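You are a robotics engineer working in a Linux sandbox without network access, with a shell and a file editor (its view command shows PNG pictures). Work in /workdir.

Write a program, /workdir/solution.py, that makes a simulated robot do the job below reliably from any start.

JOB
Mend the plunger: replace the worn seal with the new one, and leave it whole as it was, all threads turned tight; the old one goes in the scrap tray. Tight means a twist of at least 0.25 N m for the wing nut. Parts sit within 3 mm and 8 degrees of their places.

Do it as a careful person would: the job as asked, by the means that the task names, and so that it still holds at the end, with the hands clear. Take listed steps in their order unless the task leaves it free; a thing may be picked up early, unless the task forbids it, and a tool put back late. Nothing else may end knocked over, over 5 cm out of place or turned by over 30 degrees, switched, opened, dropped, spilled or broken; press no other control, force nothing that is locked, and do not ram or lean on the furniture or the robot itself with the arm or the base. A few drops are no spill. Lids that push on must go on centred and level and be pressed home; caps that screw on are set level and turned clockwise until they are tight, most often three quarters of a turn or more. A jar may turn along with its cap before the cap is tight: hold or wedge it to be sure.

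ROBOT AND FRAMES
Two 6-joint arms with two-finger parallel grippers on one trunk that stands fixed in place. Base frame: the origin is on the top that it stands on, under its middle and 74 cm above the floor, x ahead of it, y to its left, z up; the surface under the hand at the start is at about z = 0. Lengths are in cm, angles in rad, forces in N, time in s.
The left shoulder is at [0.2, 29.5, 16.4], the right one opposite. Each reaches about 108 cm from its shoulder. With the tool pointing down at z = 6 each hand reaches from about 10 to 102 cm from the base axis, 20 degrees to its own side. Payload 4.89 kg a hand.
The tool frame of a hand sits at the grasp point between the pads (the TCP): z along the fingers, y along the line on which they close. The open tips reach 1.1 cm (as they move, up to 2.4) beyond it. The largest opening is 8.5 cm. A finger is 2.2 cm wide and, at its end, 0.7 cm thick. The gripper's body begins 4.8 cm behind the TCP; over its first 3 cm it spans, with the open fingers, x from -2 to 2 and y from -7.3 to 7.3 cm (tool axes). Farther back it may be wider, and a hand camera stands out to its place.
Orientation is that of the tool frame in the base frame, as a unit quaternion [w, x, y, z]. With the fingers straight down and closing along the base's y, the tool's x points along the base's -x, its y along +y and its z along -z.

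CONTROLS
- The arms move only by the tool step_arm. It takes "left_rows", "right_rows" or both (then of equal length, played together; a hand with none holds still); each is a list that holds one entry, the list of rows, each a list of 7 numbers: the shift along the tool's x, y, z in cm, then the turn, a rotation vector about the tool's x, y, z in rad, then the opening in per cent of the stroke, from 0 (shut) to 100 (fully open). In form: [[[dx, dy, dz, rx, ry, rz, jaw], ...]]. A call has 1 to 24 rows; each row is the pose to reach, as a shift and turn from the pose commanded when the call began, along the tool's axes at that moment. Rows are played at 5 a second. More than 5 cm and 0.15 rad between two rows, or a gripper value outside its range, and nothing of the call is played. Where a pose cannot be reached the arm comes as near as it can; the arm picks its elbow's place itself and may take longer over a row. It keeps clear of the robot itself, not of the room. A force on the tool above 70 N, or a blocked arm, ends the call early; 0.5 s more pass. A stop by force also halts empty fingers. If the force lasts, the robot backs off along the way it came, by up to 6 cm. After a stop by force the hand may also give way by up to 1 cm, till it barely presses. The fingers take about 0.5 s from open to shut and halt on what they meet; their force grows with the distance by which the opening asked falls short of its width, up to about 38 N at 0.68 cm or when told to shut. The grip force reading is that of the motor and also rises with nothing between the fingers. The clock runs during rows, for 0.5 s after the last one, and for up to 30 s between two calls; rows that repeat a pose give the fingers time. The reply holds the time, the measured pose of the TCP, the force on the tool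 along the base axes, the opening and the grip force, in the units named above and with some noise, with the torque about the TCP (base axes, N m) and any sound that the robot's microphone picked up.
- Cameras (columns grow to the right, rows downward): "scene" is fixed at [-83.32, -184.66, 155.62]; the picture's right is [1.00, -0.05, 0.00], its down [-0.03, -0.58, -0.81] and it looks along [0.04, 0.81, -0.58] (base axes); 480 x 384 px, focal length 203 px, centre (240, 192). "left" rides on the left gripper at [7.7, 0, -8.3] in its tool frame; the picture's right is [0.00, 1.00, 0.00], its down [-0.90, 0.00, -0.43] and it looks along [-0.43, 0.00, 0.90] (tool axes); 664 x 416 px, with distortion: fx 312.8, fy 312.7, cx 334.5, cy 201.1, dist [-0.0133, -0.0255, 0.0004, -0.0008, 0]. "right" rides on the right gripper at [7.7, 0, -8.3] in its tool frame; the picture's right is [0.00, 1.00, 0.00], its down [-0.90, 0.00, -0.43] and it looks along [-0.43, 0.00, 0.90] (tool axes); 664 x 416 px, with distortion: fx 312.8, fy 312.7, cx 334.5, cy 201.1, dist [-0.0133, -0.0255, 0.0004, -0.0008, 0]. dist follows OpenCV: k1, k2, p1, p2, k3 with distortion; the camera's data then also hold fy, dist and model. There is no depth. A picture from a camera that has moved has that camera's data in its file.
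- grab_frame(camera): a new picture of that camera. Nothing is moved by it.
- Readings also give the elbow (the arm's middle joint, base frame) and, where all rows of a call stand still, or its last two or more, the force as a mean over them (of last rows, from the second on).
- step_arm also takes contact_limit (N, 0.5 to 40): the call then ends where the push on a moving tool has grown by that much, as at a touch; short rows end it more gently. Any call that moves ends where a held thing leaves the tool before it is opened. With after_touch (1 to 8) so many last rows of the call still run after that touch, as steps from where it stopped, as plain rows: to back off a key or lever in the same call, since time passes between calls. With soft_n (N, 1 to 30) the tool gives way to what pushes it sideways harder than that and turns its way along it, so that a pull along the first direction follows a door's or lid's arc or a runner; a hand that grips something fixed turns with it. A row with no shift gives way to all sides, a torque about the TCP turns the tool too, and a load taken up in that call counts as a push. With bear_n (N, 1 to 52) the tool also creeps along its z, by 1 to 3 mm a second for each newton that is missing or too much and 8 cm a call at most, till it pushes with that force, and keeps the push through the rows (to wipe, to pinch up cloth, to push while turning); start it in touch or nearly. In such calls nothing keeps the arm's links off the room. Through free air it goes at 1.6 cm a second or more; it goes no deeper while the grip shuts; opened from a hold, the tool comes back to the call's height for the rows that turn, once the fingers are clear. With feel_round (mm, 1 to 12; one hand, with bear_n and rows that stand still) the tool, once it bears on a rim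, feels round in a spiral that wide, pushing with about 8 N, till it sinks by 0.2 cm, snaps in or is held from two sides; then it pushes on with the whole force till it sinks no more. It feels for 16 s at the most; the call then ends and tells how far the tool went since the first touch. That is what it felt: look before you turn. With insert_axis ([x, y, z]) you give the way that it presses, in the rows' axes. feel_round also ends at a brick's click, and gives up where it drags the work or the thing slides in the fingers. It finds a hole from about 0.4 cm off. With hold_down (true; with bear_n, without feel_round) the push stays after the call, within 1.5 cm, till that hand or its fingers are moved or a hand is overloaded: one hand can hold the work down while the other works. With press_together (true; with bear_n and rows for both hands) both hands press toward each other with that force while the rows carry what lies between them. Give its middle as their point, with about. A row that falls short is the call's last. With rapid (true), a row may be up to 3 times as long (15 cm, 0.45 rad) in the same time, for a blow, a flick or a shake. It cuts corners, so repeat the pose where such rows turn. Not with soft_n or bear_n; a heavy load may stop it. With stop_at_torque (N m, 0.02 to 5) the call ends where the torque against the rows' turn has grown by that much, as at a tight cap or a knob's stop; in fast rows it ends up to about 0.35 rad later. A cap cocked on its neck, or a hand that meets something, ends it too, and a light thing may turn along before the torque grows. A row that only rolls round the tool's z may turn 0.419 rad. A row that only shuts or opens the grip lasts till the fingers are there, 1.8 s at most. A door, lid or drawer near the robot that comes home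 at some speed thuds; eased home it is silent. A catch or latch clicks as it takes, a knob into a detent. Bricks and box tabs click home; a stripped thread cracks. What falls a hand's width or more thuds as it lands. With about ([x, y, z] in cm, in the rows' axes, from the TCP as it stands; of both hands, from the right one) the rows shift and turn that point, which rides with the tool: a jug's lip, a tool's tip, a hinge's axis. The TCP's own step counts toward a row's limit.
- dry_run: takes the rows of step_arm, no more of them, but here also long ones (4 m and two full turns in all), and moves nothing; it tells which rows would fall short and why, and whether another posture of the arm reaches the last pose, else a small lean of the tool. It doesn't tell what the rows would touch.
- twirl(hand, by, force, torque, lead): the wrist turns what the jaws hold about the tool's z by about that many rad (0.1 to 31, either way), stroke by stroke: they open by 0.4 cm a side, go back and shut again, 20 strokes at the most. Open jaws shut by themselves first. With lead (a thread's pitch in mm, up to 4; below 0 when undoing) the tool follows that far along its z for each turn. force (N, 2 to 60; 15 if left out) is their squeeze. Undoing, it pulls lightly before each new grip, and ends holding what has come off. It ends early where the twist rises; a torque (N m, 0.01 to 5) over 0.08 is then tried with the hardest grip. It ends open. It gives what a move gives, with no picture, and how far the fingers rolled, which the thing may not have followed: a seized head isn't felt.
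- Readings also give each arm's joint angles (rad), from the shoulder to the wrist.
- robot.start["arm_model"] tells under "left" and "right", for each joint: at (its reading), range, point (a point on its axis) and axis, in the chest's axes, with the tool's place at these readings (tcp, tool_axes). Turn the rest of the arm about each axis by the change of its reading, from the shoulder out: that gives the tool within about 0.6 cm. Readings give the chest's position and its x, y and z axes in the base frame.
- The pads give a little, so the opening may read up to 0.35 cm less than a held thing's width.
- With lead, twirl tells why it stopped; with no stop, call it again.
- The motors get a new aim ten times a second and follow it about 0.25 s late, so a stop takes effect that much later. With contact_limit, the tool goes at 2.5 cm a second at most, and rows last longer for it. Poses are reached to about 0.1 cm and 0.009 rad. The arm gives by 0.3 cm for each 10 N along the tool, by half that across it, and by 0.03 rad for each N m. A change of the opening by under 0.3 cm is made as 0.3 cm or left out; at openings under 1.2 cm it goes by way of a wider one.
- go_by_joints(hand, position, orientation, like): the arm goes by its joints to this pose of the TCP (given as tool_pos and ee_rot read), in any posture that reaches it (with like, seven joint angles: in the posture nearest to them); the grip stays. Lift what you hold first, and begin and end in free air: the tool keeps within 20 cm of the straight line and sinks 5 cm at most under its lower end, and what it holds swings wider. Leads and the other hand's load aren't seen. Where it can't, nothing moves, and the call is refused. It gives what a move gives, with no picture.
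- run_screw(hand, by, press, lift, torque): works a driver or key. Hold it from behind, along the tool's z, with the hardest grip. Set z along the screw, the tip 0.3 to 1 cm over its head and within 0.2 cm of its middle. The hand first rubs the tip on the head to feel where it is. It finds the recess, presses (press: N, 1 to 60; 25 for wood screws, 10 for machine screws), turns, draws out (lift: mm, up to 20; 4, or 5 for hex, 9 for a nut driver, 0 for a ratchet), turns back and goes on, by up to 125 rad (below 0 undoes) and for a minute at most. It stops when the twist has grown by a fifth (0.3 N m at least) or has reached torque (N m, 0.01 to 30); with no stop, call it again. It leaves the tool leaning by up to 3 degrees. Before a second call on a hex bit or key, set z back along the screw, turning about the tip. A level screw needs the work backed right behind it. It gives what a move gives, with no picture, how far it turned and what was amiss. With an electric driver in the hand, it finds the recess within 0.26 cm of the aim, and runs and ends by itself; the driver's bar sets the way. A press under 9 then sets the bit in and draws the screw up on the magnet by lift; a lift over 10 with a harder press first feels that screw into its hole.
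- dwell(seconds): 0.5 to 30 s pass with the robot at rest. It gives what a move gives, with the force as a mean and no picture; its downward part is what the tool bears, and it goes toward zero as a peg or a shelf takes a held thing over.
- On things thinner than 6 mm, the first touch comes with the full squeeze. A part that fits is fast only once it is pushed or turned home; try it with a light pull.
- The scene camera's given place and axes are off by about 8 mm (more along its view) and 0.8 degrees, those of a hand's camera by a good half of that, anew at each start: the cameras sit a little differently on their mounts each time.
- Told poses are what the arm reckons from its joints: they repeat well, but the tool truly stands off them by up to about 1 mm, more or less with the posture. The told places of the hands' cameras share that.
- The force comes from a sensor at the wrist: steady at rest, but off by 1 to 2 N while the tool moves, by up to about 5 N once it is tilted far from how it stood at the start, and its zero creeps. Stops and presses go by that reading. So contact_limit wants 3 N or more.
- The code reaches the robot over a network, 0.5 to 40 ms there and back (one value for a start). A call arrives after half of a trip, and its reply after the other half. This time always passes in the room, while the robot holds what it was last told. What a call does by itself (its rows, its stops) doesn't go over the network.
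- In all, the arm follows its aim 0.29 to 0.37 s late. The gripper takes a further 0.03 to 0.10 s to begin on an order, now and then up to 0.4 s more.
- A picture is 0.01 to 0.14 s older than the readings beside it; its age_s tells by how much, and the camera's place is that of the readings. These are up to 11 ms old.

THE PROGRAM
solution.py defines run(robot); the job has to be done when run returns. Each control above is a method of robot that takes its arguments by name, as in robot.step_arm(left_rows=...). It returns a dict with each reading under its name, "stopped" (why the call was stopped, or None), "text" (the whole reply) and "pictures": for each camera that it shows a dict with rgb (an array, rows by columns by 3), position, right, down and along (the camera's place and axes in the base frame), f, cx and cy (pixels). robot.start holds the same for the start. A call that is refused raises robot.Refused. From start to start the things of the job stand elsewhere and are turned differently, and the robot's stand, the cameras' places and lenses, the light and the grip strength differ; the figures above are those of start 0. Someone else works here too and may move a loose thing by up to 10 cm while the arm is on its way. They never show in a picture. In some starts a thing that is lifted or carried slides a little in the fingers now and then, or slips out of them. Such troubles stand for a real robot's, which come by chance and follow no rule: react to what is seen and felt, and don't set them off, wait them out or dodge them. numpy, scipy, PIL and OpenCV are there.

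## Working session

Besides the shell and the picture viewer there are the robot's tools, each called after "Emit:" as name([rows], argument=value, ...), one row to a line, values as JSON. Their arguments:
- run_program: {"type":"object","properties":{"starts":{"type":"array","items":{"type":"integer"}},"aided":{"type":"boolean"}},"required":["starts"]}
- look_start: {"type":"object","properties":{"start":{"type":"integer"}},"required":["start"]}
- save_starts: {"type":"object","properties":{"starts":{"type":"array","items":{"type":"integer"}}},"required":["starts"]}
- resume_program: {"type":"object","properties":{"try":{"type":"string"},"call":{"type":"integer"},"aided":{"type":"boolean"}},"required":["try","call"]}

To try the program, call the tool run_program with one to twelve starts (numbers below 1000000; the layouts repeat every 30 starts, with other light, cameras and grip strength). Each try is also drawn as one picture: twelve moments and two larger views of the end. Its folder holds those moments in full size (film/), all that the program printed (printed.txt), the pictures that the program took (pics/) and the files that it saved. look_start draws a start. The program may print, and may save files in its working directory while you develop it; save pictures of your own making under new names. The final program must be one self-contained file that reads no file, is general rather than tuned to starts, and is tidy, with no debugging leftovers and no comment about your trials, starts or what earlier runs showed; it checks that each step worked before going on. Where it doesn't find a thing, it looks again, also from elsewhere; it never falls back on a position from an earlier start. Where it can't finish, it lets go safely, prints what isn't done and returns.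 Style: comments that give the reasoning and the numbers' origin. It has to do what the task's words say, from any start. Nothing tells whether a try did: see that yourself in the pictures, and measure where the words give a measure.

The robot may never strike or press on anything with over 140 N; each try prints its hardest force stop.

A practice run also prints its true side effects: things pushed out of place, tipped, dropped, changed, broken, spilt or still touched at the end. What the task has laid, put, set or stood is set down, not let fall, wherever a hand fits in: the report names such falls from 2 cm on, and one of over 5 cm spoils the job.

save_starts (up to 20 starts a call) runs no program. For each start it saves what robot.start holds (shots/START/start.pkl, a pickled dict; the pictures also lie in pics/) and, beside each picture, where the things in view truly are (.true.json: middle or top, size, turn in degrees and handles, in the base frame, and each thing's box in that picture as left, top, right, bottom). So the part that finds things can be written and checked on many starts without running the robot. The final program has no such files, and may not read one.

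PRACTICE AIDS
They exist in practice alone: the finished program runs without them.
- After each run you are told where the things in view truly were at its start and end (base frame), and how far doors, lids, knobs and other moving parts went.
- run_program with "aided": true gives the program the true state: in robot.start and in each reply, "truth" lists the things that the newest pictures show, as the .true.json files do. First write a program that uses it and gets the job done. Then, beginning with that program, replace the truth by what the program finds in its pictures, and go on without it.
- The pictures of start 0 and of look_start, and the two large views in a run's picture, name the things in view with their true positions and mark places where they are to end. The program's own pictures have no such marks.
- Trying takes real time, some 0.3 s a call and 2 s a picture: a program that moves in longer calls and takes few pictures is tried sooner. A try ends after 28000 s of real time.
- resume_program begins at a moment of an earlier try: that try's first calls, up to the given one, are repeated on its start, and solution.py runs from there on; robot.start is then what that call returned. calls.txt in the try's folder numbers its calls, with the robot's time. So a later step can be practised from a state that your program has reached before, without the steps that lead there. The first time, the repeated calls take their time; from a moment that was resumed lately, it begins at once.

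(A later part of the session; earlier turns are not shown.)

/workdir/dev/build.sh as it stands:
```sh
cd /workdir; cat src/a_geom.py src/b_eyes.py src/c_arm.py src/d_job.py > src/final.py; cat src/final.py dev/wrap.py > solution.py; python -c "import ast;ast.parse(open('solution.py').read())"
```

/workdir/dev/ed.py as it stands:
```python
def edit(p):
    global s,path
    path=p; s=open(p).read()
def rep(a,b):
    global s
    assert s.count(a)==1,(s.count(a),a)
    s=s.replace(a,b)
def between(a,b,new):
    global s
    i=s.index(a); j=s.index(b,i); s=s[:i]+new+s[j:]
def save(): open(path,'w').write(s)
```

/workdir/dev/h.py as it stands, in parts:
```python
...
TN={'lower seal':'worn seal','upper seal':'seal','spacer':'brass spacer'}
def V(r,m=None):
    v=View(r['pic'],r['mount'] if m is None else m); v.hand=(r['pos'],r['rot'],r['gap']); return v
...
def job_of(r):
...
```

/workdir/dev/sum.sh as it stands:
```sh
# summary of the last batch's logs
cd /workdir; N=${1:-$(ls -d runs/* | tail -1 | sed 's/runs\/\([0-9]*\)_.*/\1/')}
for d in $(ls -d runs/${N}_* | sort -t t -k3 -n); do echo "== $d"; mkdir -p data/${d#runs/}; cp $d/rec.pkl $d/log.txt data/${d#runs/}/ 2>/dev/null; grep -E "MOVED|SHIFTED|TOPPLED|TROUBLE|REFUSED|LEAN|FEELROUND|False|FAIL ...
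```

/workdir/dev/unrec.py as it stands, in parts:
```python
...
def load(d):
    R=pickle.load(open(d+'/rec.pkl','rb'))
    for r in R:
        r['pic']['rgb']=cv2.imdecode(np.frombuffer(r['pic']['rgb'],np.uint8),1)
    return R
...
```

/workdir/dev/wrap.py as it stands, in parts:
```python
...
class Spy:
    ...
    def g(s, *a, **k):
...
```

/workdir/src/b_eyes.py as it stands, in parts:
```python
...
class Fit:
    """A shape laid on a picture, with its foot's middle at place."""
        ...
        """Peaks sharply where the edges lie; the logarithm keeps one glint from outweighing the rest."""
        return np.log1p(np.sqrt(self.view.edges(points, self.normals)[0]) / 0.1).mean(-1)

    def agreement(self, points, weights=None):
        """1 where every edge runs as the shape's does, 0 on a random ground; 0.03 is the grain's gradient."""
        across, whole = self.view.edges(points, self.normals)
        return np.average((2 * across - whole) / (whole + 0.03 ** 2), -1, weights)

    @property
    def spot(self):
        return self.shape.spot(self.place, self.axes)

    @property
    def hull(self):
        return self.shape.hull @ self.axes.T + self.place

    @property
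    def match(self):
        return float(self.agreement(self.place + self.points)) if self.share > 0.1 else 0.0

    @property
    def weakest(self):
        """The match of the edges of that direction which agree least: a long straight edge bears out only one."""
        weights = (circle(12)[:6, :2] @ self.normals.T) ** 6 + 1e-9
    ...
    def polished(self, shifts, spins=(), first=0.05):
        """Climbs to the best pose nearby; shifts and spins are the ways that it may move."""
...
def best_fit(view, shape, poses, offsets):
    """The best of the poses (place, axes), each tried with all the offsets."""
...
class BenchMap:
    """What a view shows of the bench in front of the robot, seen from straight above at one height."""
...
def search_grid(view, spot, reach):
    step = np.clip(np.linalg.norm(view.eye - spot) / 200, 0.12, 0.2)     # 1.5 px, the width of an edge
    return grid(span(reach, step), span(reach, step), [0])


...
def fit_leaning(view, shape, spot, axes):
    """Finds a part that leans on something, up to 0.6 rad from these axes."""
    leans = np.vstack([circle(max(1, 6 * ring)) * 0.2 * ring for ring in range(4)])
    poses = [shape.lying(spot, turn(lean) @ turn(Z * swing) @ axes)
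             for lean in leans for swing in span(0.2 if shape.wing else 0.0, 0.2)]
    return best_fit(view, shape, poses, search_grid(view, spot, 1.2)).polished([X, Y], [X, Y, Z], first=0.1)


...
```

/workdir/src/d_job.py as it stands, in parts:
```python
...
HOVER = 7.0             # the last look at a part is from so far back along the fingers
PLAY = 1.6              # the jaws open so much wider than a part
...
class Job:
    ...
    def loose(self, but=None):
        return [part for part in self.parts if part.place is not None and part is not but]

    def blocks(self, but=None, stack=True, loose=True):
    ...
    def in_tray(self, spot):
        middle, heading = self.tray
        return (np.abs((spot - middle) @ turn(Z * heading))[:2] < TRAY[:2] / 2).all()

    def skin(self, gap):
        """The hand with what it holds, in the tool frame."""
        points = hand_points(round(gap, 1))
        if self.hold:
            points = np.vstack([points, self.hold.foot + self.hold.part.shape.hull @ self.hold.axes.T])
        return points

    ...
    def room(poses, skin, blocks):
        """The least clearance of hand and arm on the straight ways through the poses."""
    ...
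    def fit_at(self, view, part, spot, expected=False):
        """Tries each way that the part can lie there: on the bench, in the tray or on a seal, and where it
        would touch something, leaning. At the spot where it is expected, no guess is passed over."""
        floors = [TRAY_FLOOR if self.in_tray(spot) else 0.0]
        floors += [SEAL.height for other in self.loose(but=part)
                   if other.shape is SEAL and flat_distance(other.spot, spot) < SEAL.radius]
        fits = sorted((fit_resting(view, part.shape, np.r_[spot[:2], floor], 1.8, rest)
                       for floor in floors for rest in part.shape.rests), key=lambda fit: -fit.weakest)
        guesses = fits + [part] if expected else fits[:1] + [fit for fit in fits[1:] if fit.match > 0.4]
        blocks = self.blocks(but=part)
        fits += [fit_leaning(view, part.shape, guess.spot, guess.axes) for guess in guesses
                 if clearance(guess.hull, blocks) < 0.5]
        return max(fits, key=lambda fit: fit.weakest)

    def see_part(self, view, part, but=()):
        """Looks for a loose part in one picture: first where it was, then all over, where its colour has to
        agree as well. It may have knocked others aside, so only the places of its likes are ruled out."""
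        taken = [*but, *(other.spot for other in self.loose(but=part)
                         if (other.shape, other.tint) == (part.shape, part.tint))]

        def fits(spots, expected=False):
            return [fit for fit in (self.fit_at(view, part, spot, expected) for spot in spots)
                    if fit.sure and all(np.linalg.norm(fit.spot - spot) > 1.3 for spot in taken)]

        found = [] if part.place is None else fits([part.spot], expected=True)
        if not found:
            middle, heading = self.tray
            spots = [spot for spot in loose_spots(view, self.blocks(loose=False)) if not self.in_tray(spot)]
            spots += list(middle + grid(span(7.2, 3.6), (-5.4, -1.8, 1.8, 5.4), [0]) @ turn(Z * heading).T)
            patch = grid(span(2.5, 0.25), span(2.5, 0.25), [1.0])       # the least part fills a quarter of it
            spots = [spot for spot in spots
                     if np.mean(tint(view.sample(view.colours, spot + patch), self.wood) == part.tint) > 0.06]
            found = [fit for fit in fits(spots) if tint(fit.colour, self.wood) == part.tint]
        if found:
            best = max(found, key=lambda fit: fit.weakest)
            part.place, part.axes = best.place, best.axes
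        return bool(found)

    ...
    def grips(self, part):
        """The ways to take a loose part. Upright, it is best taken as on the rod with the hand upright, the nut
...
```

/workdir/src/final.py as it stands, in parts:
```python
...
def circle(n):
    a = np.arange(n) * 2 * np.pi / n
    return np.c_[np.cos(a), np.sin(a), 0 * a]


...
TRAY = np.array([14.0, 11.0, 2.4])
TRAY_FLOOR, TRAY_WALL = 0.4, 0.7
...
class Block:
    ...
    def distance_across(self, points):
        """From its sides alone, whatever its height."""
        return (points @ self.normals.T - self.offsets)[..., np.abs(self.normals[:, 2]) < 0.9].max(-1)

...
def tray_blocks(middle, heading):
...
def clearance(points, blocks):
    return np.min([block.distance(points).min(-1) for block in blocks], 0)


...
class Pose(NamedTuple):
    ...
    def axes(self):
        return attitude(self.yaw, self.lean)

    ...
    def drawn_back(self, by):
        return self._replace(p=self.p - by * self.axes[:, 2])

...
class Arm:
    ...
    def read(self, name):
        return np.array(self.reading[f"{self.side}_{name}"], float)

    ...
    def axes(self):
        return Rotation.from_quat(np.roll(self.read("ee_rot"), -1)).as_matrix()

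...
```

View /workdir/m.png

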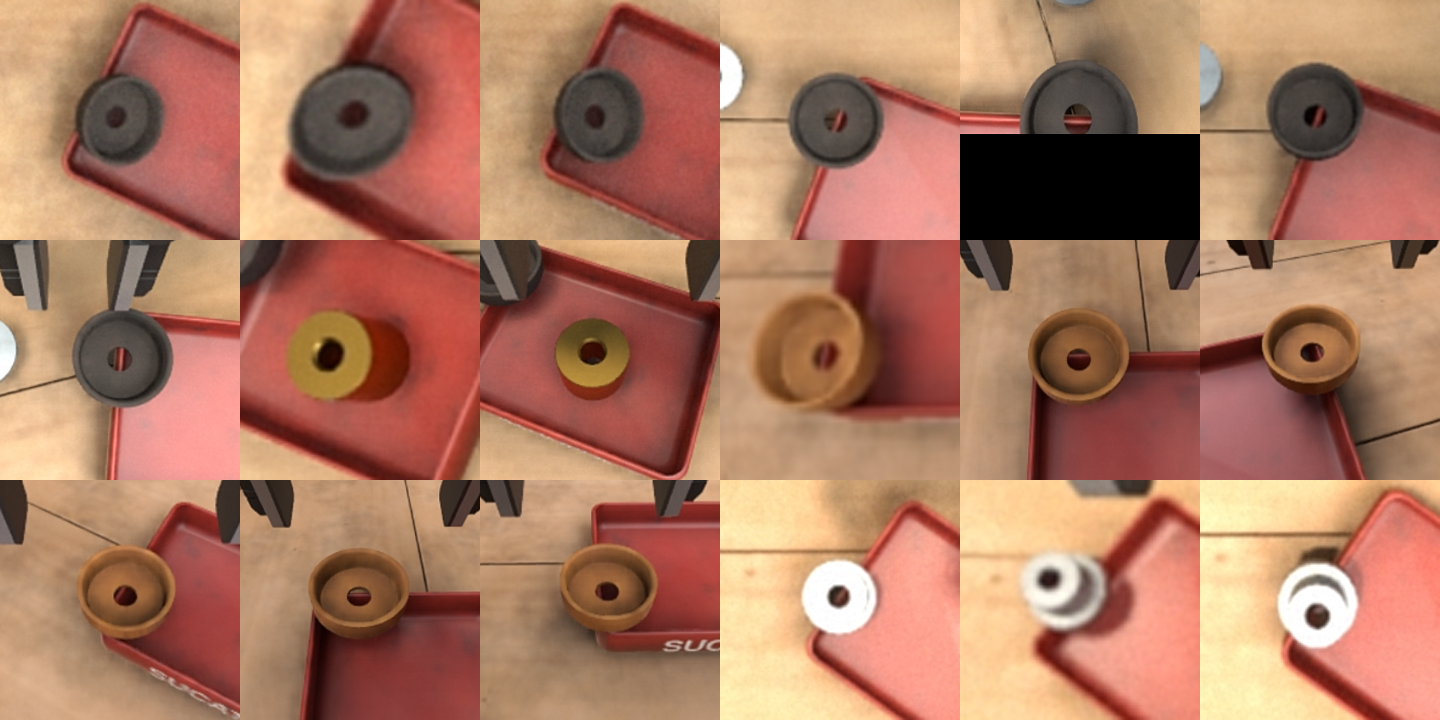

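```bash
cd /workdir && cat > /tmp/e.py <<'EOF'
exec(open('dev/ed.py').read())
edit('src/b_eyes.py')
rep('''    """Finds a part that leans on something, up to 0.6 rad from these axes."""''',
'''    """Finds a part that leans on something, up to 0.6 rad from these axes. One picture tells little of
    its distance: that follows from its lowest point, which is at the spot's height."""''')
rep('''    return best_fit(view, shape, poses, search_grid(view, spot, 1.2)).polished([X, Y], [X, Y, Z], first=0.1)
''','''    fit = best_fit(view, shape, poses, search_grid(view, spot, 1.2)).polished([X, Y], [X, Y, Z], first=0.1)
    sight = fit.place - view.eye
    return Fit(view, shape, fit.place + sight * (spot[2] - fit.spot[2]) / sight[2], fit.axes)
''')
save()
edit('src/d_job.py')
rep('''        """Tries each way that the part can lie there: on the bench, in the tray or on a seal, and where it
        would touch something, leaning. At the spot where it is expected, no guess is passed over."""
        floors = [TRAY_FLOOR if self.in_tray(spot) else 0.0]
''','''        """Tries each way that the part can lie there: on the bench, in the tray, on its rim or on a seal, and
        where it would touch something, leaning. At the spot where it is expected, no guess is passed over."""
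        floors = [TRAY_FLOOR if self.in_tray(spot) else 0.0]
        floors += [TRAY[2]] * int(min(wall.distance_across(spot) for wall in tray_blocks(*self.tray)) < 2.0)
''')
between('''    def see_part(self, view, part, but=()):''','''        found = [] if part.place is None''','''    def mistakes_other(self, view, part, fit):
        """A part that fell may have knocked another from its place, so that place is ruled out only if
        the two look alike or the other one fits there clearly better."""
        return any((other.shape, other.tint) == (part.shape, part.tint)
                   or self.fit_at(view, other, other.spot).match > fit.match + 0.1
                   for other in self.loose(but=part) if np.linalg.norm(other.spot - fit.spot) < 1.5)

    def see_part(self, view, part, but=()):
        """Looks for a loose part in one picture: first where it was, then all over, where its colour has to
        agree as well. but: places where it was looked for in vain."""
        def fits(spots, expected=False):
            return [fit for fit in (self.fit_at(view, part, spot, expected) for spot in spots)
                    if fit.sure and all(np.linalg.norm(fit.spot - spot) > 1.3 for spot in but)
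                    and not self.mistakes_other(view, part, fit)]

''')
save()
EOF
python3 /tmp/e.py && sh dev/build.sh && cat > dev/t27.py <<'EOF'
exec(open('dev/h.py').read())
# see a leaning part in successive pictures, and list the grips that have room
CASES=(('037_start2','lower seal',(14,21,24)),('037_start7','lower seal',(10,12,13,14)),('037_start7','lower seal',(11,)),('037_start7','lower seal',(16,)),('037_start7','lower seal',(17,)),('037_start10','upper seal',(8,9,10,11)),('037_start10','upper seal',(14,)),('037_start12','follower',(12,16)),
 ('036_start12','upper seal',(10,21,22)),('036_start7','lower seal',(10,11,12,13,14)),('036_start10','wing nut',(8,27)),('035_start23','wing nut',(8,10,24)))
for d,name,idx in CASES[int(sys.argv[1])::2]:
    R=load('data/'+d); prior=None; wood=BenchMap(V(R[1],R[-1]['mount']),0.).wood
    for i in idx:
        r=R[i]; v=V(r); j=job_of(r); j.wood=wood; p=j.by[name]; t=[(t['centre'],t['tilt']) for t in r['truth'] if t['name']==TN.get(name,name) and 'centre' in t]
        p.place,p.axes=prior or (None,np.eye(3)); t0=time.time(); ok=j.see_part(v,p); t1=time.time()
        if not ok: print(d,i,'NONE'); continue
        prior=p.place,p.axes; B=j.blocks(but=p); G=j.grips(p)
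        C=sorted([(g.cost,j.room([g.pose,g.pose.drawn_back(HOVER)],j.skin(g.opening),B),g) for g in G],key=lambda x:x[0]); C=[x for x in C if x[1]>.25]
        print(d,i,t,'t%.0f m%.2f'%(np.degrees(p.tilt),Fit(v,p.shape,p.place,p.axes).match),p.place+p.axes[:,2]*p.shape.height/2,len(C),*['c%.1f z%.1f w%.1f'%(a,g.point[2],g.opening-PLAY) for a,b,g in C[:1]],'%.0fs'%(t1-t0),flush=True)
EOF
export OMP_NUM_THREADS=1; python3 dev/t27.py 0 > o1.txt & python3 dev/t27.py 1 > o2.txt; wait; cat o1.txt o2.txt
```

```text
037_start2 14 [] t180 m0.80 [31.77 29.31  0.8 ] 0 13s
037_start2 21 [] t30 m0.90 [31.74 29.28  2.39] 152 c16.2 z3.2 w3.6 3s
037_start2 24 [] t162 m0.87 [31.86 29.19  1.97] 152 c15.5 z3.2 w2.9 4s
037_start7 11 [] t3 m0.81 [35.44 24.6   3.32] 437 c0.0 z3.7 w5.2 45s
037_start7 17 NONE
037_start10 14 [([35.6, 41.7, 3.2], 0)] t16 m0.87 [26.23 -9.69  3.06] 299 c0.0 z3.1 w5.2 9s
036_start12 10 [([37.9, 18.0, 2.3], 29)] t155 m0.88 [37.94 17.85  1.82] 63 c16.8 z3.2 w4.0 14s
036_start12 21 [([37.9, 18.0, 2.3], 29)] t159 m0.89 [37.93 18.07  1.66] 0 5s
036_start12 22 [([37.9, 18.0, 2.3], 29)] t29 m0.77 [38.   17.85  2.35] 127 c16.3 z3.2 w3.7 5s
036_start10 8 [([35.1, 38.2, 2.2], 37)] t33 m0.71 [35.08 38.33  2.19] 123 c14.3 z3.2 w1.7 15s
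036_start10 27 [([35.1, 38.2, 2.2], 37)] t35 m0.69 [35.06 38.33  2.2 ] 123 c14.5 z3.2 w1.9 18s
037_start7 10 [] t179 m0.90 [35.36 24.62  0.85] 0 12s
037_start7 12 [] t0 m0.79 [35.43 24.6   3.2 ] 438 c0.0 z3.5 w5.2 4s
037_start7 13 [] t154 m0.88 [35.81 24.58  2.25] 145 c16.5 z3.2 w3.9 4s
037_start7 14 [] t172 m0.87 [35.53 24.44  1.56] 0 5s
037_start7 16 [] t27 m0.81 [35.81 25.58  1.9 ] 149 c1.7 z1.9 w5.2 15s
037_start10 8 [([35.6, 41.7, 3.2], 0)] t0 m0.80 [35.97 44.04  0.8 ] 129 c0.0 z0.9 w5.2 16s
037_start10 9 [([35.6, 41.7, 3.2], 0)] t153 m0.89 [35.54 42.29  1.88] 133 c14.9 z3.2 w2.3 6s
037_start10 10 [([35.6, 41.7, 3.2], 0)] t17 m0.77 [34.78 41.92  1.94] 129 c15.2 z3.2 w2.6 5s
037_start10 11 [([35.6, 41.7, 3.2], 0)] t128 m0.84 [35.79 41.89  2.95] 128 c16.0 z3.2 w3.4 5s
037_start12 12 [([37.4, 20.9, 3.7], 0)] t179 m0.98 [37.46 20.81  1.34] 0 6s
037_start12 16 [([37.4, 20.9, 3.7], 0)] t1 m0.84 [37.5  20.8   3.73] 152 c0.0 z4.4 w3.0 3s
036_start7 10 [([38.1, 18.0, 2.0], 34)] t174 m0.79 [38.16 18.15  1.08] 4 c15.2 z0.6 w5.2 8s
036_start7 11 [([38.1, 18.0, 2.0], 34)] t35 m0.64 [38.11 18.1   2.15] 74 c0.0 z2.2 w5.2 6s
036_start7 12 [([38.1, 18.0, 2.0], 34)] t38 m0.62 [38.26 18.05  2.24] 76 c0.0 z2.2 w5.2 6s
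036_start7 13 [([38.1, 18.0, 2.0], 34)] t38 m0.76 [38.16 18.11  2.22] 74 c0.0 z2.2 w5.2 5s
036_start7 14 [([38.1, 18.0, 2.0], 34)] t38 m0.61 [38.25 18.03  2.23] 86 c0.0 z2.2 w5.2 5s
035_start23 8 [([29.3, -14.2, 2.2], 156)] t158 m0.80 [ 29.3  -14.28   2.21] 84 c14.9 z3.2 w2.3 30s
035_start23 10 [([29.3, -14.2, 2.2], 156)] t158 m0.81 [ 29.3  -14.26   2.21] 86 c14.9 z3.2 w2.3 17s
035_start23 24 [([29.3, -14.2, 2.2], 157)] t158 m0.69 [ 29.3  -14.29   2.21] 84 c14.9 z3.2 w2.3 21s
```

```bash
cd /workdir && cat > /tmp/e.py <<'EOF'
exec(open('dev/ed.py').read())
edit('src/b_eyes.py')
rep('''    @property
    def match(self):''','''    @property
    def core(self):
        """Points well inside the body."""
        points = np.vstack([circle(24) * 0.6 * r + (foot + top) / 2 * Z for _, r, foot, top in self.shape.rings])
        return points @ self.axes.T + self.place

    @property
    def match(self):''')
save()
edit('src/d_job.py')
rep('''        where it would touch something, leaning. At the spot where it is expected, no guess is passed over."""
        floors = [TRAY_FLOOR if self.in_tray(spot) else 0.0]
        floors += [TRAY[2]] * int(min(wall.distance_across(spot) for wall in tray_blocks(*self.tray)) < 2.0)
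''','''        where it would touch something, leaning. At the spot where it is expected, no guess is passed over.
        The best fit wins, unless the tray's wall would go through it."""
        walls, blocks = tray_blocks(*self.tray), self.blocks(but=part)
        floors = [TRAY_FLOOR if self.in_tray(spot) else 0.0]
        floors += [TRAY[2]] * int(min(wall.distance_across(spot) for wall in walls) < 2.0)
''')
rep('''        blocks = self.blocks(but=part)
        fits += [''','''        fits += [''')
rep('''        return max(fits, key=lambda fit: fit.weakest)

    def mistakes''','''        return max(fits, key=lambda fit: (clearance(fit.core, walls) > -0.15, fit.weakest))

    def mistakes''')
save()
EOF
python3 /tmp/e.py && sh dev/build.sh; export OMP_NUM_THREADS=1; python3 dev/t27.py 0 > o1.txt & python3 dev/t27.py 1 > o2.txt; wait; cat o1.txt o2.txt | sed 's/_start/ /'
```

```text
037 2 14 [] t7 m0.78 [31.7  29.23  1.5 ] 0 13s
037 2 21 [] t146 m0.86 [31.67 29.23  2.53] 153 c16.4 z3.2 w3.8 3s
037 2 24 [] t156 m0.85 [31.85 29.22  2.18] 152 c15.5 z3.2 w2.9 4s
037 7 11 [] t3 m0.81 [35.44 24.6   3.32] 437 c0.0 z3.7 w5.2 44s
037 7 17 NONE
037 10 14 [([35.6, 41.7, 3.2], 0)] t16 m0.87 [26.23 -9.69  3.06] 299 c0.0 z3.1 w5.2 9s
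036 12 10 [([37.9, 18.0, 2.3], 29)] t155 m0.88 [37.94 17.85  1.82] 63 c16.8 z3.2 w4.0 15s
036 12 21 [([37.9, 18.0, 2.3], 29)] t154 m0.85 [37.87 17.92  2.25] 106 c16.6 z3.2 w3.7 5s
036 12 22 [([37.9, 18.0, 2.3], 29)] t29 m0.78 [38.01 17.84  2.35] 115 c17.0 z3.2 w4.1 5s
036 10 8 [([35.1, 38.2, 2.2], 37)] t33 m0.71 [35.08 38.33  2.19] 123 c14.3 z3.2 w1.7 14s
036 10 27 [([35.1, 38.2, 2.2], 37)] t35 m0.69 [35.06 38.33  2.2 ] 123 c14.5 z3.2 w1.9 18s
037 7 10 [] t2 m0.88 [35.38 24.63  3.3 ] 437 c0.0 z3.6 w5.2 13s
037 7 12 [] t1 m0.80 [35.43 24.6   3.26] 438 c0.0 z3.6 w5.2 4s
037 7 13 [] t157 m0.84 [35.13 24.63  4.15] 306 c5.1 z4.1 w5.2 4s
037 7 14 [] t3 m0.85 [35.44 24.63  3.31] 438 c0.0 z3.7 w5.2 5s
037 7 16 [] t0 m0.81 [36.01 26.07  0.8 ] 47 c4.5 z1.1 w5.2 13s
037 10 8 [([35.6, 41.7, 3.2], 0)] t0 m0.80 [35.97 44.04  0.8 ] 129 c0.0 z0.9 w5.2 14s
037 10 9 [([35.6, 41.7, 3.2], 0)] t0 m0.82 [35.59 41.83  3.2 ] 386 c0.0 z3.3 w5.2 6s
037 10 10 [([35.6, 41.7, 3.2], 0)] t0 m0.74 [35.65 41.78  3.2 ] 384 c0.0 z3.4 w5.2 5s
037 10 11 [([35.6, 41.7, 3.2], 0)] t0 m0.83 [35.57 41.8   3.2 ] 384 c0.0 z3.3 w5.2 5s
037 12 12 [([37.4, 20.9, 3.7], 0)] t179 m0.96 [37.46 20.78  3.73] 152 c7.4 z4.6 w4.1 6s
037 12 16 [([37.4, 20.9, 3.7], 0)] t1 m0.84 [37.5  20.8   3.73] 152 c0.0 z4.4 w3.0 3s
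036 7 10 [([38.1, 18.0, 2.0], 34)] t174 m0.79 [38.16 18.15  1.08] 4 c15.2 z0.6 w5.2 7s
036 7 11 [([38.1, 18.0, 2.0], 34)] t35 m0.64 [38.11 18.1   2.15] 74 c0.0 z2.2 w5.2 5s
036 7 12 [([38.1, 18.0, 2.0], 34)] t38 m0.62 [38.26 18.05  2.24] 76 c0.0 z2.2 w5.2 6s
036 7 13 [([38.1, 18.0, 2.0], 34)] t38 m0.76 [38.16 18.11  2.22] 74 c0.0 z2.2 w5.2 5s
036 7 14 [([38.1, 18.0, 2.0], 34)] t38 m0.61 [38.25 18.03  2.23] 86 c0.0 z2.2 w5.2 5s
035 23 8 [([29.3, -14.2, 2.2], 156)] t158 m0.80 [ 29.3  -14.28   2.21] 84 c14.9 z3.2 w2.3 30s
035 23 10 [([29.3, -14.2, 2.2], 156)] t158 m0.81 [ 29.3  -14.26   2.21] 86 c14.9 z3.2 w2.3 16s
035 23 24 [([29.3, -14.2, 2.2], 157)] t158 m0.69 [ 29.3  -14.29   2.21] 84 c14.9 z3.2 w2.3 17s
```

```bash
cd /workdir && sh dev/build.sh
```

```text
(no output)
```

Emit:
run_program(starts=[31,33,36,38,41,43,45,47,50,51,54,58], aided=true)

```text
start 31: the program ran to its end; ended at 692 s after 326 calls; force stops 0; side effects: none; picture: runs/038_start31/film.png
truly, at the start (base frame, cm): new seal middle [24.1, -16.7, 0.8], turned 51.0 degrees; brass spacer middle [30.0, -2.0, 8.4], turned -90.0 degrees; seal middle [30.0, -2.0, 10.6], turned -90.0 degrees; follower middle [30.0, -2.0, 11.5], turned -90.0 degrees; wing nut middle [30.0, -2.0, 14.2], turned -90.0 degrees; worn seal middle [30.0, -2.0, 7.4], turned -90.0 degrees; scrap tray top [36.9, 31.3, 0.4], turned -89.0 degrees; leaflet middle [55.1, -26.4, 13.3], turned -95.0 degrees
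truly, at the end (base frame, cm): new seal middle [30.1, -2.0, 7.4], turned 51.0 degrees; brass spacer middle [30.0, -2.1, 8.4], turned -105.0 degrees; seal middle [30.0, -2.0, 10.6], turned -90.0 degrees; follower middle [30.0, -2.1, 11.5], turned -91.0 degrees; wing nut middle [30.0, -2.0, 14.2], turned 117.0 degrees; worn seal middle [36.9, 31.4, 1.2], turned -90.0 degrees; scrap tray top [36.9, 31.3, 0.4], turned -89.0 degrees; scrap tray middle [36.9, 31.3, 1.2], turned -89.0 degrees
Done: the new seal is in, the wing nut tight and the worn seal in the scrap tray.

start 33: the program ran to its end; ended at 794 s after 398 calls; force stops 0; side effects: none; picture: runs/038_start33/film.png
truly, at the start (base frame, cm): new seal middle [24.2, -31.6, 0.8], turned -23.0 degrees; brass spacer middle [30.0, -12.0, 8.4], turned -90.0 degrees; seal middle [30.0, -12.0, 10.6], turned -90.0 degrees; follower middle [30.0, -12.0, 11.5], turned -90.0 degrees; wing nut middle [30.0, -12.0, 14.2], turned -90.0 degrees; worn seal middle [30.0, -12.0, 7.4], turned -90.0 degrees; scrap tray top [27.3, 11.5, 0.4], turned -97.0 degrees; leaflet middle [51.2, -20.0, 13.3], turned -100.0 degrees; scrap tray middle [27.3, 11.5, 1.2], turned -97.0 degrees
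truly, at the end (base frame, cm): new seal middle [30.0, -12.0, 7.4], turned 7.0 degrees; brass spacer middle [29.9, -12.0, 8.4], turned -91.0 degrees; seal middle [30.0, -12.0, 10.6], turned -91.0 degrees; follower middle [30.0, -12.1, 11.5], turned -91.0 degrees; wing nut middle [30.0, -12.0, 14.2], turned 113.0 degrees; worn seal middle [27.4, 11.5, 1.2], turned -98.0 degrees; scrap tray top [27.3, 11.5, 0.4], turned -97.0 degrees; scrap tray middle [27.3, 11.5, 1.2], turned -97.0 degrees; leaflet middle [51.2, -20.0, 13.3], turned -100.0 degrees
Mishap: the wing nut did not take the thread.
Done: the new seal is in, the wing nut tight and the worn seal in the scrap tray.

start 36: the program ran to its end; ended at 702 s after 325 calls; force stops 0; side effects: none; picture: runs/038_start36/film.png
truly, at the start (base frame, cm): brass spacer middle [30.0, -2.0, 8.4], turned -90.0 degrees; seal middle [30.0, -2.0, 10.6], turned -90.0 degrees; follower middle [30.0, -2.0, 11.5], turned -90.0 degrees; worn seal middle [30.0, -2.0, 7.4], turned -90.0 degrees; scrap tray top [23.9, 16.9, 0.4], turned -80.0 degrees; leaflet middle [53.0, -2.0, 13.3], turned -96.0 degrees
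truly, at the end (base frame, cm): new seal middle [30.0, -2.0, 7.4], turned -16.0 degrees; brass spacer middle [29.9, -2.0, 8.4], turned -90.0 degrees; seal middle [30.0, -2.0, 10.6], turned -78.0 degrees; follower middle [29.9, -2.0, 11.5], turned -106.0 degrees; wing nut middle [30.0, -2.0, 14.2], turned -34.0 degrees; worn seal middle [23.9, 16.8, 1.2], turned -95.0 degrees; scrap tray top [23.9, 16.9, 0.4], turned -80.0 degrees; scrap tray middle [23.9, 16.9, 1.2], turned -80.0 degrees; leaflet middle [53.0, -2.0, 13.3], turned -96.0 degrees
Done: the new seal is in, the wing nut tight and the worn seal in the scrap tray.

start 38: the program ran to its end; ended at 772 s after 389 calls; force stops 0; side effects: none; picture: runs/038_start38/film.png
truly, at the start (base frame, cm): brass spacer middle [30.0, 3.0, 8.4], turned -90.0 degrees; seal middle [30.0, 3.0, 10.6], turned -90.0 degrees; follower middle [30.0, 3.0, 11.5], turned -90.0 degrees; worn seal middle [30.0, 3.0, 7.4], turned -90.0 degrees; scrap tray top [32.0, 22.2, 0.4], turned -53.0 degrees; leaflet middle [55.5, -12.9, 13.3], turned -98.0 degrees
truly, at the end (base frame, cm): new seal middle [30.1, 3.1, 7.4], turned -86.0 degrees; brass spacer middle [30.1, 3.0, 8.4], turned -93.0 degrees; seal middle [30.0, 3.1, 10.6], turned -90.0 degrees; follower middle [30.0, 3.0, 11.5], turned -90.0 degrees; wing nut middle [30.0, 3.0, 14.2], turned 102.0 degrees; worn seal middle [32.0, 22.0, 1.2], turned -98.0 degrees; scrap tray top [32.0, 22.2, 0.4], turned -53.0 degrees; scrap tray middle [32.0, 22.2, 1.2], turned -53.0 degrees; leaflet middle [55.5, -12.9, 13.3], turned -98.0 degrees
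Mishap: the new seal slipped out.
Done: the new seal is in, the wing nut tight and the worn seal in the scrap tray.

start 41: the program ran to its end; ended at 707 s after 333 calls; force stops 0; side effects: none; picture: runs/038_start41/film.png
truly, at the start (base frame, cm): new seal middle [34.5, -20.2, 0.8], turned 6.0 degrees; brass spacer middle [25.0, -7.0, 8.4], turned -90.0 degrees; seal middle [25.0, -7.0, 10.6], turned -90.0 degrees; follower middle [25.0, -7.0, 11.5], turned -90.0 degrees; worn seal middle [25.0, -7.0, 7.4], turned -90.0 degrees; leaflet middle [53.8, -21.4, 13.3], turned -87.0 degrees
truly, at the end (base frame, cm): new seal middle [25.0, -6.9, 7.4], turned 21.0 degrees; brass spacer middle [25.0, -6.9, 8.4], turned -76.0 degrees; seal middle [25.0, -6.9, 10.6], turned -91.0 degrees; follower middle [24.9, -7.0, 11.5], turned -106.0 degrees; wing nut middle [25.0, -7.0, 14.2], turned 86.0 degrees; worn seal middle [18.4, 17.0, 1.2], turned -22.0 degrees; scrap tray top [18.4, 17.1, 0.4], turned -126.0 degrees; scrap tray middle [18.4, 17.1, 1.2], turned -126.0 degrees
Done: the new seal is in, the wing nut tight and the worn seal in the scrap tray.

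start 43: the program ran to its end; ended at 748 s after 355 calls; force stops 0; side effects: none; picture: runs/038_start43/film.png
truly, at the start (base frame, cm): new seal middle [19.7, -18.1, 0.8], turned -100.0 degrees; leaflet middle [46.1, -23.8, 13.3], turned -93.0 degrees
truly, at the end (base frame, cm): new seal middle [20.1, -7.0, 7.4], turned -40.0 degrees; brass spacer middle [20.0, -7.1, 8.4], turned -90.0 degrees; seal middle [20.1, -7.0, 10.6], turned -104.0 degrees; follower middle [20.0, -7.0, 11.5], turned 14.0 degrees; wing nut middle [20.0, -7.0, 14.2], turned 102.0 degrees; worn seal middle [13.5, 16.0, 1.2], turned -21.0 degrees; scrap tray top [13.4, 16.2, 0.4], turned -126.0 degrees; scrap tray middle [13.4, 16.2, 1.2], turned -126.0 degrees
Done: the new seal is in, the wing nut tight and the worn seal in the scrap tray.

start 45: the program ran to its end; ended at 767 s after 393 calls; force stops 0; side effects: none; picture: runs/038_start45/film.png
truly, at the start (base frame, cm): new seal middle [23.3, -25.3, 0.8], turned 145.0 degrees; brass spacer middle [30.0, -2.0, 8.4], turned -90.0 degrees; seal middle [30.0, -2.0, 10.6], turned -90.0 degrees; follower middle [30.0, -2.0, 11.5], turned -90.0 degrees; wing nut middle [30.0, -2.0, 14.2], turned -90.0 degrees; worn seal middle [30.0, -2.0, 7.4], turned -90.0 degrees; scrap tray top [38.9, 23.3, 0.4], turned -68.0 degrees; leaflet middle [54.9, -25.7, 13.3], turned -72.0 degrees; scrap tray middle [38.9, 23.3, 1.2], turned -68.0 degrees
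truly, at the end (base frame, cm): new seal middle [29.9, -2.0, 7.4], turned 158.0 degrees; brass spacer middle [30.0, -2.0, 8.4], turned -92.0 degrees; seal middle [30.0, -2.0, 10.6], turned -90.0 degrees; follower middle [30.1, -2.1, 11.5], turned -91.0 degrees; wing nut middle [30.0, -2.0, 14.2], turned 92.0 degrees; worn seal middle [38.7, 23.1, 1.2], turned -98.0 degrees; scrap tray top [38.9, 23.3, 0.4], turned -68.0 degrees; scrap tray middle [38.9, 23.3, 1.2], turned -68.0 degrees
Mishap: the spacer slipped out.
Done: the new seal is in, the wing nut tight and the worn seal in the scrap tray.

start 47: the program ran to its end; ended at 770 s after 343 calls; force stops 0; side effects: none; picture: runs/038_start47/film.png
truly, at the start (base frame, cm): new seal middle [26.8, -18.5, 0.8], turned -130.0 degrees; seal middle [25.0, -7.0, 10.6], turned -90.0 degrees; follower middle [25.0, -7.0, 11.5], turned -90.0 degrees; wing nut middle [25.0, -7.0, 14.2], turned -90.0 degrees; worn seal middle [25.0, -7.0, 7.4], turned -90.0 degrees; scrap tray top [40.7, 14.9, 0.4], turned -108.0 degrees; leaflet middle [51.6, -23.3, 13.3], turned -99.0 degrees; scrap tray middle [40.7, 14.9, 1.2], turned -108.0 degrees
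truly, at the end (base frame, cm): new seal middle [25.0, -7.1, 7.4], turned -36.0 degrees; brass spacer middle [25.1, -7.0, 8.4], turned -88.0 degrees; seal middle [25.1, -7.0, 10.6], turned -90.0 degrees; follower middle [25.1, -7.0, 11.5], turned -90.0 degrees; wing nut middle [25.0, -7.0, 14.2], turned 104.0 degrees; worn seal middle [40.7, 14.9, 1.2], turned -123.0 degrees; scrap tray top [40.7, 14.9, 0.4], turned -108.0 degrees; scrap tray middle [40.7, 14.9, 1.2], turned -108.0 degrees; leaflet middle [51.6, -23.3, 13.3], turned -99.0 degrees
Done: the new seal is in, the wing nut tight and the worn seal in the scrap tray.

start 50: the program ran to its end; ended at 743 s after 342 calls; force stops 0; side effects: none; picture: runs/038_start50/film.png
truly, at the start (base frame, cm): new seal middle [28.8, -5.5, 0.8], turned 148.0 degrees; scrap tray top [32.1, 12.3, 0.4], turned -91.0 degrees; leaflet middle [48.5, -30.8, 13.3], turned -87.0 degrees; scrap tray middle [32.1, 12.3, 1.2], turned -91.0 degrees
truly, at the end (base frame, cm): new seal middle [20.0, -12.0, 7.4], turned 127.0 degrees; brass spacer middle [20.0, -11.9, 8.4], turned -90.0 degrees; seal middle [20.1, -11.9, 10.6], turned -76.0 degrees; follower middle [20.0, -12.0, 11.5], turned -94.0 degrees; wing nut middle [20.0, -12.0, 14.2], turned 87.0 degrees; worn seal middle [32.1, 12.2, 1.2], turned -107.0 degrees; scrap tray top [32.1, 12.3, 0.4], turned -91.0 degrees; scrap tray middle [32.1, 12.3, 1.2], turned -91.0 degrees
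Mishap: the follower slipped out.
Done: the new seal is in, the wing nut tight and the worn seal in the scrap tray.

start 51: the program ran to its end; ended at 729 s after 355 calls; force stops 0; side effects: none; picture: runs/038_start51/film.png
truly, at the start (base frame, cm): brass spacer middle [30.0, -12.0, 8.4], turned -90.0 degrees; seal middle [30.0, -12.0, 10.6], turned -90.0 degrees; follower middle [30.0, -12.0, 11.5], turned -90.0 degrees; worn seal middle [30.0, -12.0, 7.4], turned -90.0 degrees; scrap tray top [43.1, 22.6, 0.4], turned -88.0 degrees; leaflet middle [48.4, -32.5, 13.3], turned -94.0 degrees; scrap tray middle [43.1, 22.6, 1.2], turned -88.0 degrees
truly, at the end (base frame, cm): new seal middle [30.1, -12.0, 7.4], turned -17.0 degrees; brass spacer middle [30.0, -12.1, 8.4], turned -91.0 degrees; seal middle [30.0, -12.1, 10.6], turned -91.0 degrees; follower middle [30.1, -12.0, 11.5], turned -92.0 degrees; wing nut middle [30.0, -12.0, 14.2], turned 30.0 degrees; worn seal middle [43.2, 22.5, 1.2], turned -88.0 degrees; scrap tray top [43.1, 22.6, 0.4], turned -88.0 degrees; scrap tray middle [43.1, 22.6, 1.2], turned -88.0 degrees
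Done: the new seal is in, the wing nut tight and the worn seal in the scrap tray.

start 54: the program ran to its end; ended at 720 s after 341 calls; force stops 0; side effects: none; picture: runs/038_start54/film.png
truly, at the start (base frame, cm): new seal middle [22.0, -10.1, 0.8], turned 36.0 degrees; brass spacer middle [30.0, -12.0, 8.4], turned -90.0 degrees; seal middle [30.0, -12.0, 10.6], turned -90.0 degrees; follower middle [30.0, -12.0, 11.5], turned -90.0 degrees; wing nut middle [30.0, -12.0, 14.2], turned -90.0 degrees; worn seal middle [30.0, -12.0, 7.4], turned -90.0 degrees; scrap tray top [43.1, 21.7, 0.4], turned -81.0 degrees; leaflet middle [49.9, -20.8, 13.3], turned -84.0 degrees; scrap tray middle [43.1, 21.7, 1.2], turned -81.0 degrees
truly, at the end (base frame, cm): new seal middle [30.1, -11.9, 7.4], turned 51.0 degrees; brass spacer middle [30.0, -11.9, 8.4], turned -94.0 degrees; seal middle [30.0, -12.0, 10.6], turned -91.0 degrees; follower middle [30.0, -12.0, 11.5], turned -91.0 degrees; wing nut middle [30.0, -12.0, 14.2], turned 73.0 degrees; worn seal middle [43.2, 21.7, 1.2], turned -86.0 degrees; scrap tray top [43.1, 21.7, 0.4], turned -81.0 degrees; scrap tray middle [43.1, 21.7, 1.2], turned -81.0 degrees
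Mishap: the spacer slipped out.
Done: the new seal is in, the wing nut tight and the worn seal in the scrap tray.

start 58: the program ran to its end; ended at 757 s after 339 calls; force stops 0; side effects: none; picture: runs/038_start58/film.png
truly, at the start (base frame, cm): leaflet middle [44.1, -22.1, 13.3], turned -72.0 degrees
truly, at the end (base frame, cm): new seal middle [20.1, -2.0, 7.4], turned -150.0 degrees; brass spacer middle [20.0, -2.1, 8.4], turned -76.0 degrees; seal middle [20.0, -2.0, 10.6], turned -104.0 degrees; follower middle [20.0, -2.1, 11.5], turned -88.0 degrees; wing nut middle [20.0, -2.0, 14.2], turned 89.0 degrees; worn seal middle [21.3, 31.9, 1.2], turned -125.0 degrees; scrap tray top [21.2, 31.9, 0.4], turned -98.0 degrees; scrap tray middle [21.2, 31.9, 1.2], turned -98.0 degrees
Mishap: the spacer slipped out.
Done: the new seal is in, the wing nut tight and the worn seal in the scrap tray.
```

```bash
cd /workdir && sh dev/sum.sh 038 130 14 | grep -v "approach None\|dry:\|LEAN\|nut height\|END\|TOPPLED pic" ; for d in runs/038_*; do echo -n "${d#runs/038_}: "; grep "twist" $d/log.txt | tail -4 | awk '{printf "%s ", $NF}'; grep -o "before tighten.*" $d/log.txt; done; grep "start_nut" runs/038_start33/calls_dev.txt | cut -c1-130; grep -n "see wing\|start_nut\|approach" runs/038_start33/log.txt | tail -12 | cut -c1-150
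```

```text
== runs/038_start31
== runs/038_start33
[190 357]   NOTE odd grip None 5.21
[191 359] pick_up -> False
[285 561] TROUBLE in start_nut the wing nut did not take the thread [ 30.16 -11.93  20.44]
== runs/038_start36
== runs/038_start38
[189 360]   NOTE odd grip None 5.16
[190 362] pick_up -> False
[206 392]   stop: row 6 (right hand): the held thing left the tool [25.92, -1.02, 16.63] [-0.4, 0.2, -0.5] gap 4.24 heard: thud
[206 392] TROUBLE in put_on the right arm did not get to [30.1  3.1 20.5] [25.92 -1.02 16.63]
[206 392] recover new seal
== runs/038_start41
== runs/038_start43
[177 367]   NOTE odd grip None 5.12
[178 368] pick_up -> False
== runs/038_start45
[189 360]   NOTE odd grip None 5.16
[190 362] pick_up -> False
[222 427]   stop: row 6 (right hand): the held thing left the tool [30.08, -16.62, 15.67] [0.1, -0.1, -0.6] gap 3.08 heard: thud
[222 427] TROUBLE in put_on the right arm did not get to [ 30.  -16.5  15.7] [ 30.08 -16.62  15.67]
[222 427] recover spacer
== runs/038_start47
[169 382]   NOTE odd grip None 5.13
[170 383] pick_up -> False
== runs/038_start50
[104 221] TROUBLE in take_off the follower slipped out [ 19.99 -12.01  20.26]
[104 221] recover follower
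[123 259]   FEELROUND 3.0 [0, 0, -1] [19.88, -12.04, 21.37]
[123 259]   stop:  [19.88, -12.04, 21.37] [0.4, -0.3, -1.8] gap 2.96 the right tool went since the first touch: [-0.06, 0.02, 6.28
== runs/038_start51
[186 365]   see new seal True [ 23.37 -18.24   0.  ] tilt 0 m 0.81 w 0.79 SHIFTED pic 9 err [ 0.07 -0.04] true tilt 0
== runs/038_start54
[140 298] TROUBLE in lay_down the spacer slipped out [ 12.   -11.98   5.15]
[140 298] recover spacer
[144 302]   see spacer False  pic 8 true ([11.9, -12.1, 1.4], 0)
== runs/038_start58
[118 258]   FEELROUND 3.0 [0, 0, -1] [20.1, -1.99, 20.5]
[118 258]   stop:  [20.1, -1.99, 20.5] [-0.3, 0.0, -1.1] gap 5.16 the right tool went since the first touch: [-0.05, -0.03, 6.45]
[136 298] TROUBLE in lay_down the right arm did not get to [12.  18.   7.7] [11.93 17.88  7.67]
[136 298] recover spacer
[151 340]   FEELROUND 3.0 [0, 0, -1] [20.17, -1.95, 20.73]
[151 340]   stop:  [20.17, -1.95, 20.73] [0.2, 0.2, -0.4] gap 5.13 the right tool went since the first touch: [0.03, 0.0, 6.4]
[167 378]   NOTE odd grip None 0.51
[168 380] pick_up -> False
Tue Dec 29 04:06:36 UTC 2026
start31: 0.3 0.38 0.44 0.04 before tighten 12.87
start33: 0.36 0.36 0.42 0.0 before tighten 12.88
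start36: 0.27 0.37 0.43 0.02 before tighten 12.82
start38: 0.35 0.4 0.43 0.02 before tighten 12.88
start41: 0.28 0.34 0.44 -0.01 before tighten 12.88
start43: 0.33 0.3 0.4 0.0 before tighten 12.88
start45: 0.2 0.31 0.41 -0.01 before tighten 12.87
start47: 0.37 0.41 0.43 0.02 before tighten 12.87
start50: 0.28 0.36 0.4 -0.02 before tighten 12.88
start51: 0.31 0.4 0.43 0.01 before tighten 12.84
start54: 0.35 0.39 0.42 -0.02 before tighten 12.88
start58: 0.39 0.38 0.43 0.0 before tighten 12.87
277 542.1 ['start_nut'] [19.55, -11.85, 14.56] [0.53, 0.77, -1.58] [-0.13, 0.07, 0.0] 2.27 37.6
278 545.5 ['start_nut'] [30.25, -12.03, 20.56] [1.21, 1.14, -1.06] [-0.2, 0.15, -0.01] 2.27 37.5
279 546.7 ['start_nut'] [30.06, -11.97, 18.21] [1.24, 1.22, -1.1] [-0.15, 0.15, 0.0] 2.27 37.5
280 548.9 ['start_nut'] [30.26, -11.96, 16.85] [1.3, 0.9, -0.2] [-0.14, 0.17, 0.0] 2.27 37.7
281 550.5 ['start_nut'] [30.07, -11.84, 16.5] [0.4, 1.3, -0.4] [-0.01, 0.2, 0.0] 2.24 36.0
282 555.0 ['start_nut'] [30.18, -12.08, 16.46] [-0.94, -1.99, 0.56] [-0.33, 0.1, 0.0] 2.24 36.2
283 556.4 ['start_nut'] [30.2, -11.93, 16.69] [0.61, 1.6, -1.15] [-0.27, 0.09, -0.01] 2.24 36.0
284 557.8 ['start_nut'] [30.19, -11.93, 16.46] [-0.1, 1.2, -0.83] [-0.2, 0.0, 0.01] 2.24 36.3
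285 561.4 ['start_nut'] [30.16, -11.93, 20.44] [1.0, 1.4, -0.9] [-0.2, 0.14, 0.0] 2.24 35.8
300 592.2 ['start_nut'] [19.55, -12.0, 14.68] [0.49, 1.76, -1.01] [-0.29, 0.09, -0.01] 2.21 38.2
301 597.0 ['start_nut'] [30.16, -11.97, 20.47] [0.46, 1.4, -0.99] [-0.22, 0.03, 0.0] 2.21 38.2
302 598.2 ['start_nut'] [30.18, -11.98, 18.32] [1.04, 1.14, -0.99] [-0.18, 0.09, 0.0] 2.21 38.1
303 600.6 ['start_nut'] [30.18, -11.96, 16.92] [0.9, 1.3, -1.1] [-0.18, 0.13, 0.0] 2.21 38.1
304 602.6 ['start_nut'] [30.19, -11.96, 16.51] [1.1, 0.9, 0.3] [-0.15, 0.1, 0.01] 2.21 38.2
305 607.0 ['start_nut'] [30.1, -12.04, 16.33] [0.2, 0.97, -3.51] [-0.19, 0.02, -0.02] 2.21 38.6
306 608.5 ['start_nut'] [30.1, -12.04, 16.33] [1.16, -1.27, -11.03] [-0.16, -0.04, -0.02] 2.21 38.5
307 609.9 ['start_nut'] [30.1, -12.04, 16.33] [0.23, 1.04, -3.96] [-0.2, 0.01, -0.03] 2.21 38.2
308 611.3 ['start_nut'] [30.15, -12.04, 16.46] [0.6, 1.02, -0.78] [-0.11, 0.14, -0.02] 7.53 0.1
309 613.1 ['start_nut'] [30.13, -12.02, 20.49] [0.61, 1.76, -0.45] [-0.26, 0.09, -0.03] 7.53 0.0
86:[270 529]   approach (array([ 19.45, -11.96,   2.64]), 0.79, 0.0, 3.9) 
87:[271 529]   see wing nut True [ 19.56 -11.97   0.  ] tilt 0 m 0.75 w 0.71  pic 14 err [0.16 0.03] true tilt 0
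88:[275 540] start_nut wing nut
89:[278 546]   approach (array([ 30.17, -11.95,  15.38]), 1.83, 0.0, 3.9) 
91:[285 561] TROUBLE in start_nut the wing nut did not take the thread [ 30.16 -11.93  20.44]
94:[288 569]   approach (array([ 19.55, -11.97,   2.58]), 0.52, 0.0, 3.9) 
97:[293 578]   approach (array([ 19.48, -11.97,   2.64]), 0.52, 0.0, 3.9) 
98:[294 578]   see wing nut True [ 19.51 -12.04   0.  ] tilt 0 m 0.77 w 0.70  pic 15 err [0.21 0.06] true tilt 0
99:[298 590] start_nut wing nut
100:[301 597]   approach (array([ 30.17, -11.97,  15.44]), 2.09, 0.0, 3.9) 
103:[314 623]   approach (array([ 30.18, -12.  ,  16.4 ]), 2.35, 0.0, 7.5) 
107:[365 743]   approach (array([ 30.18, -12.  ,  15.61]), 1.83, 0.0, 3.6) 
```

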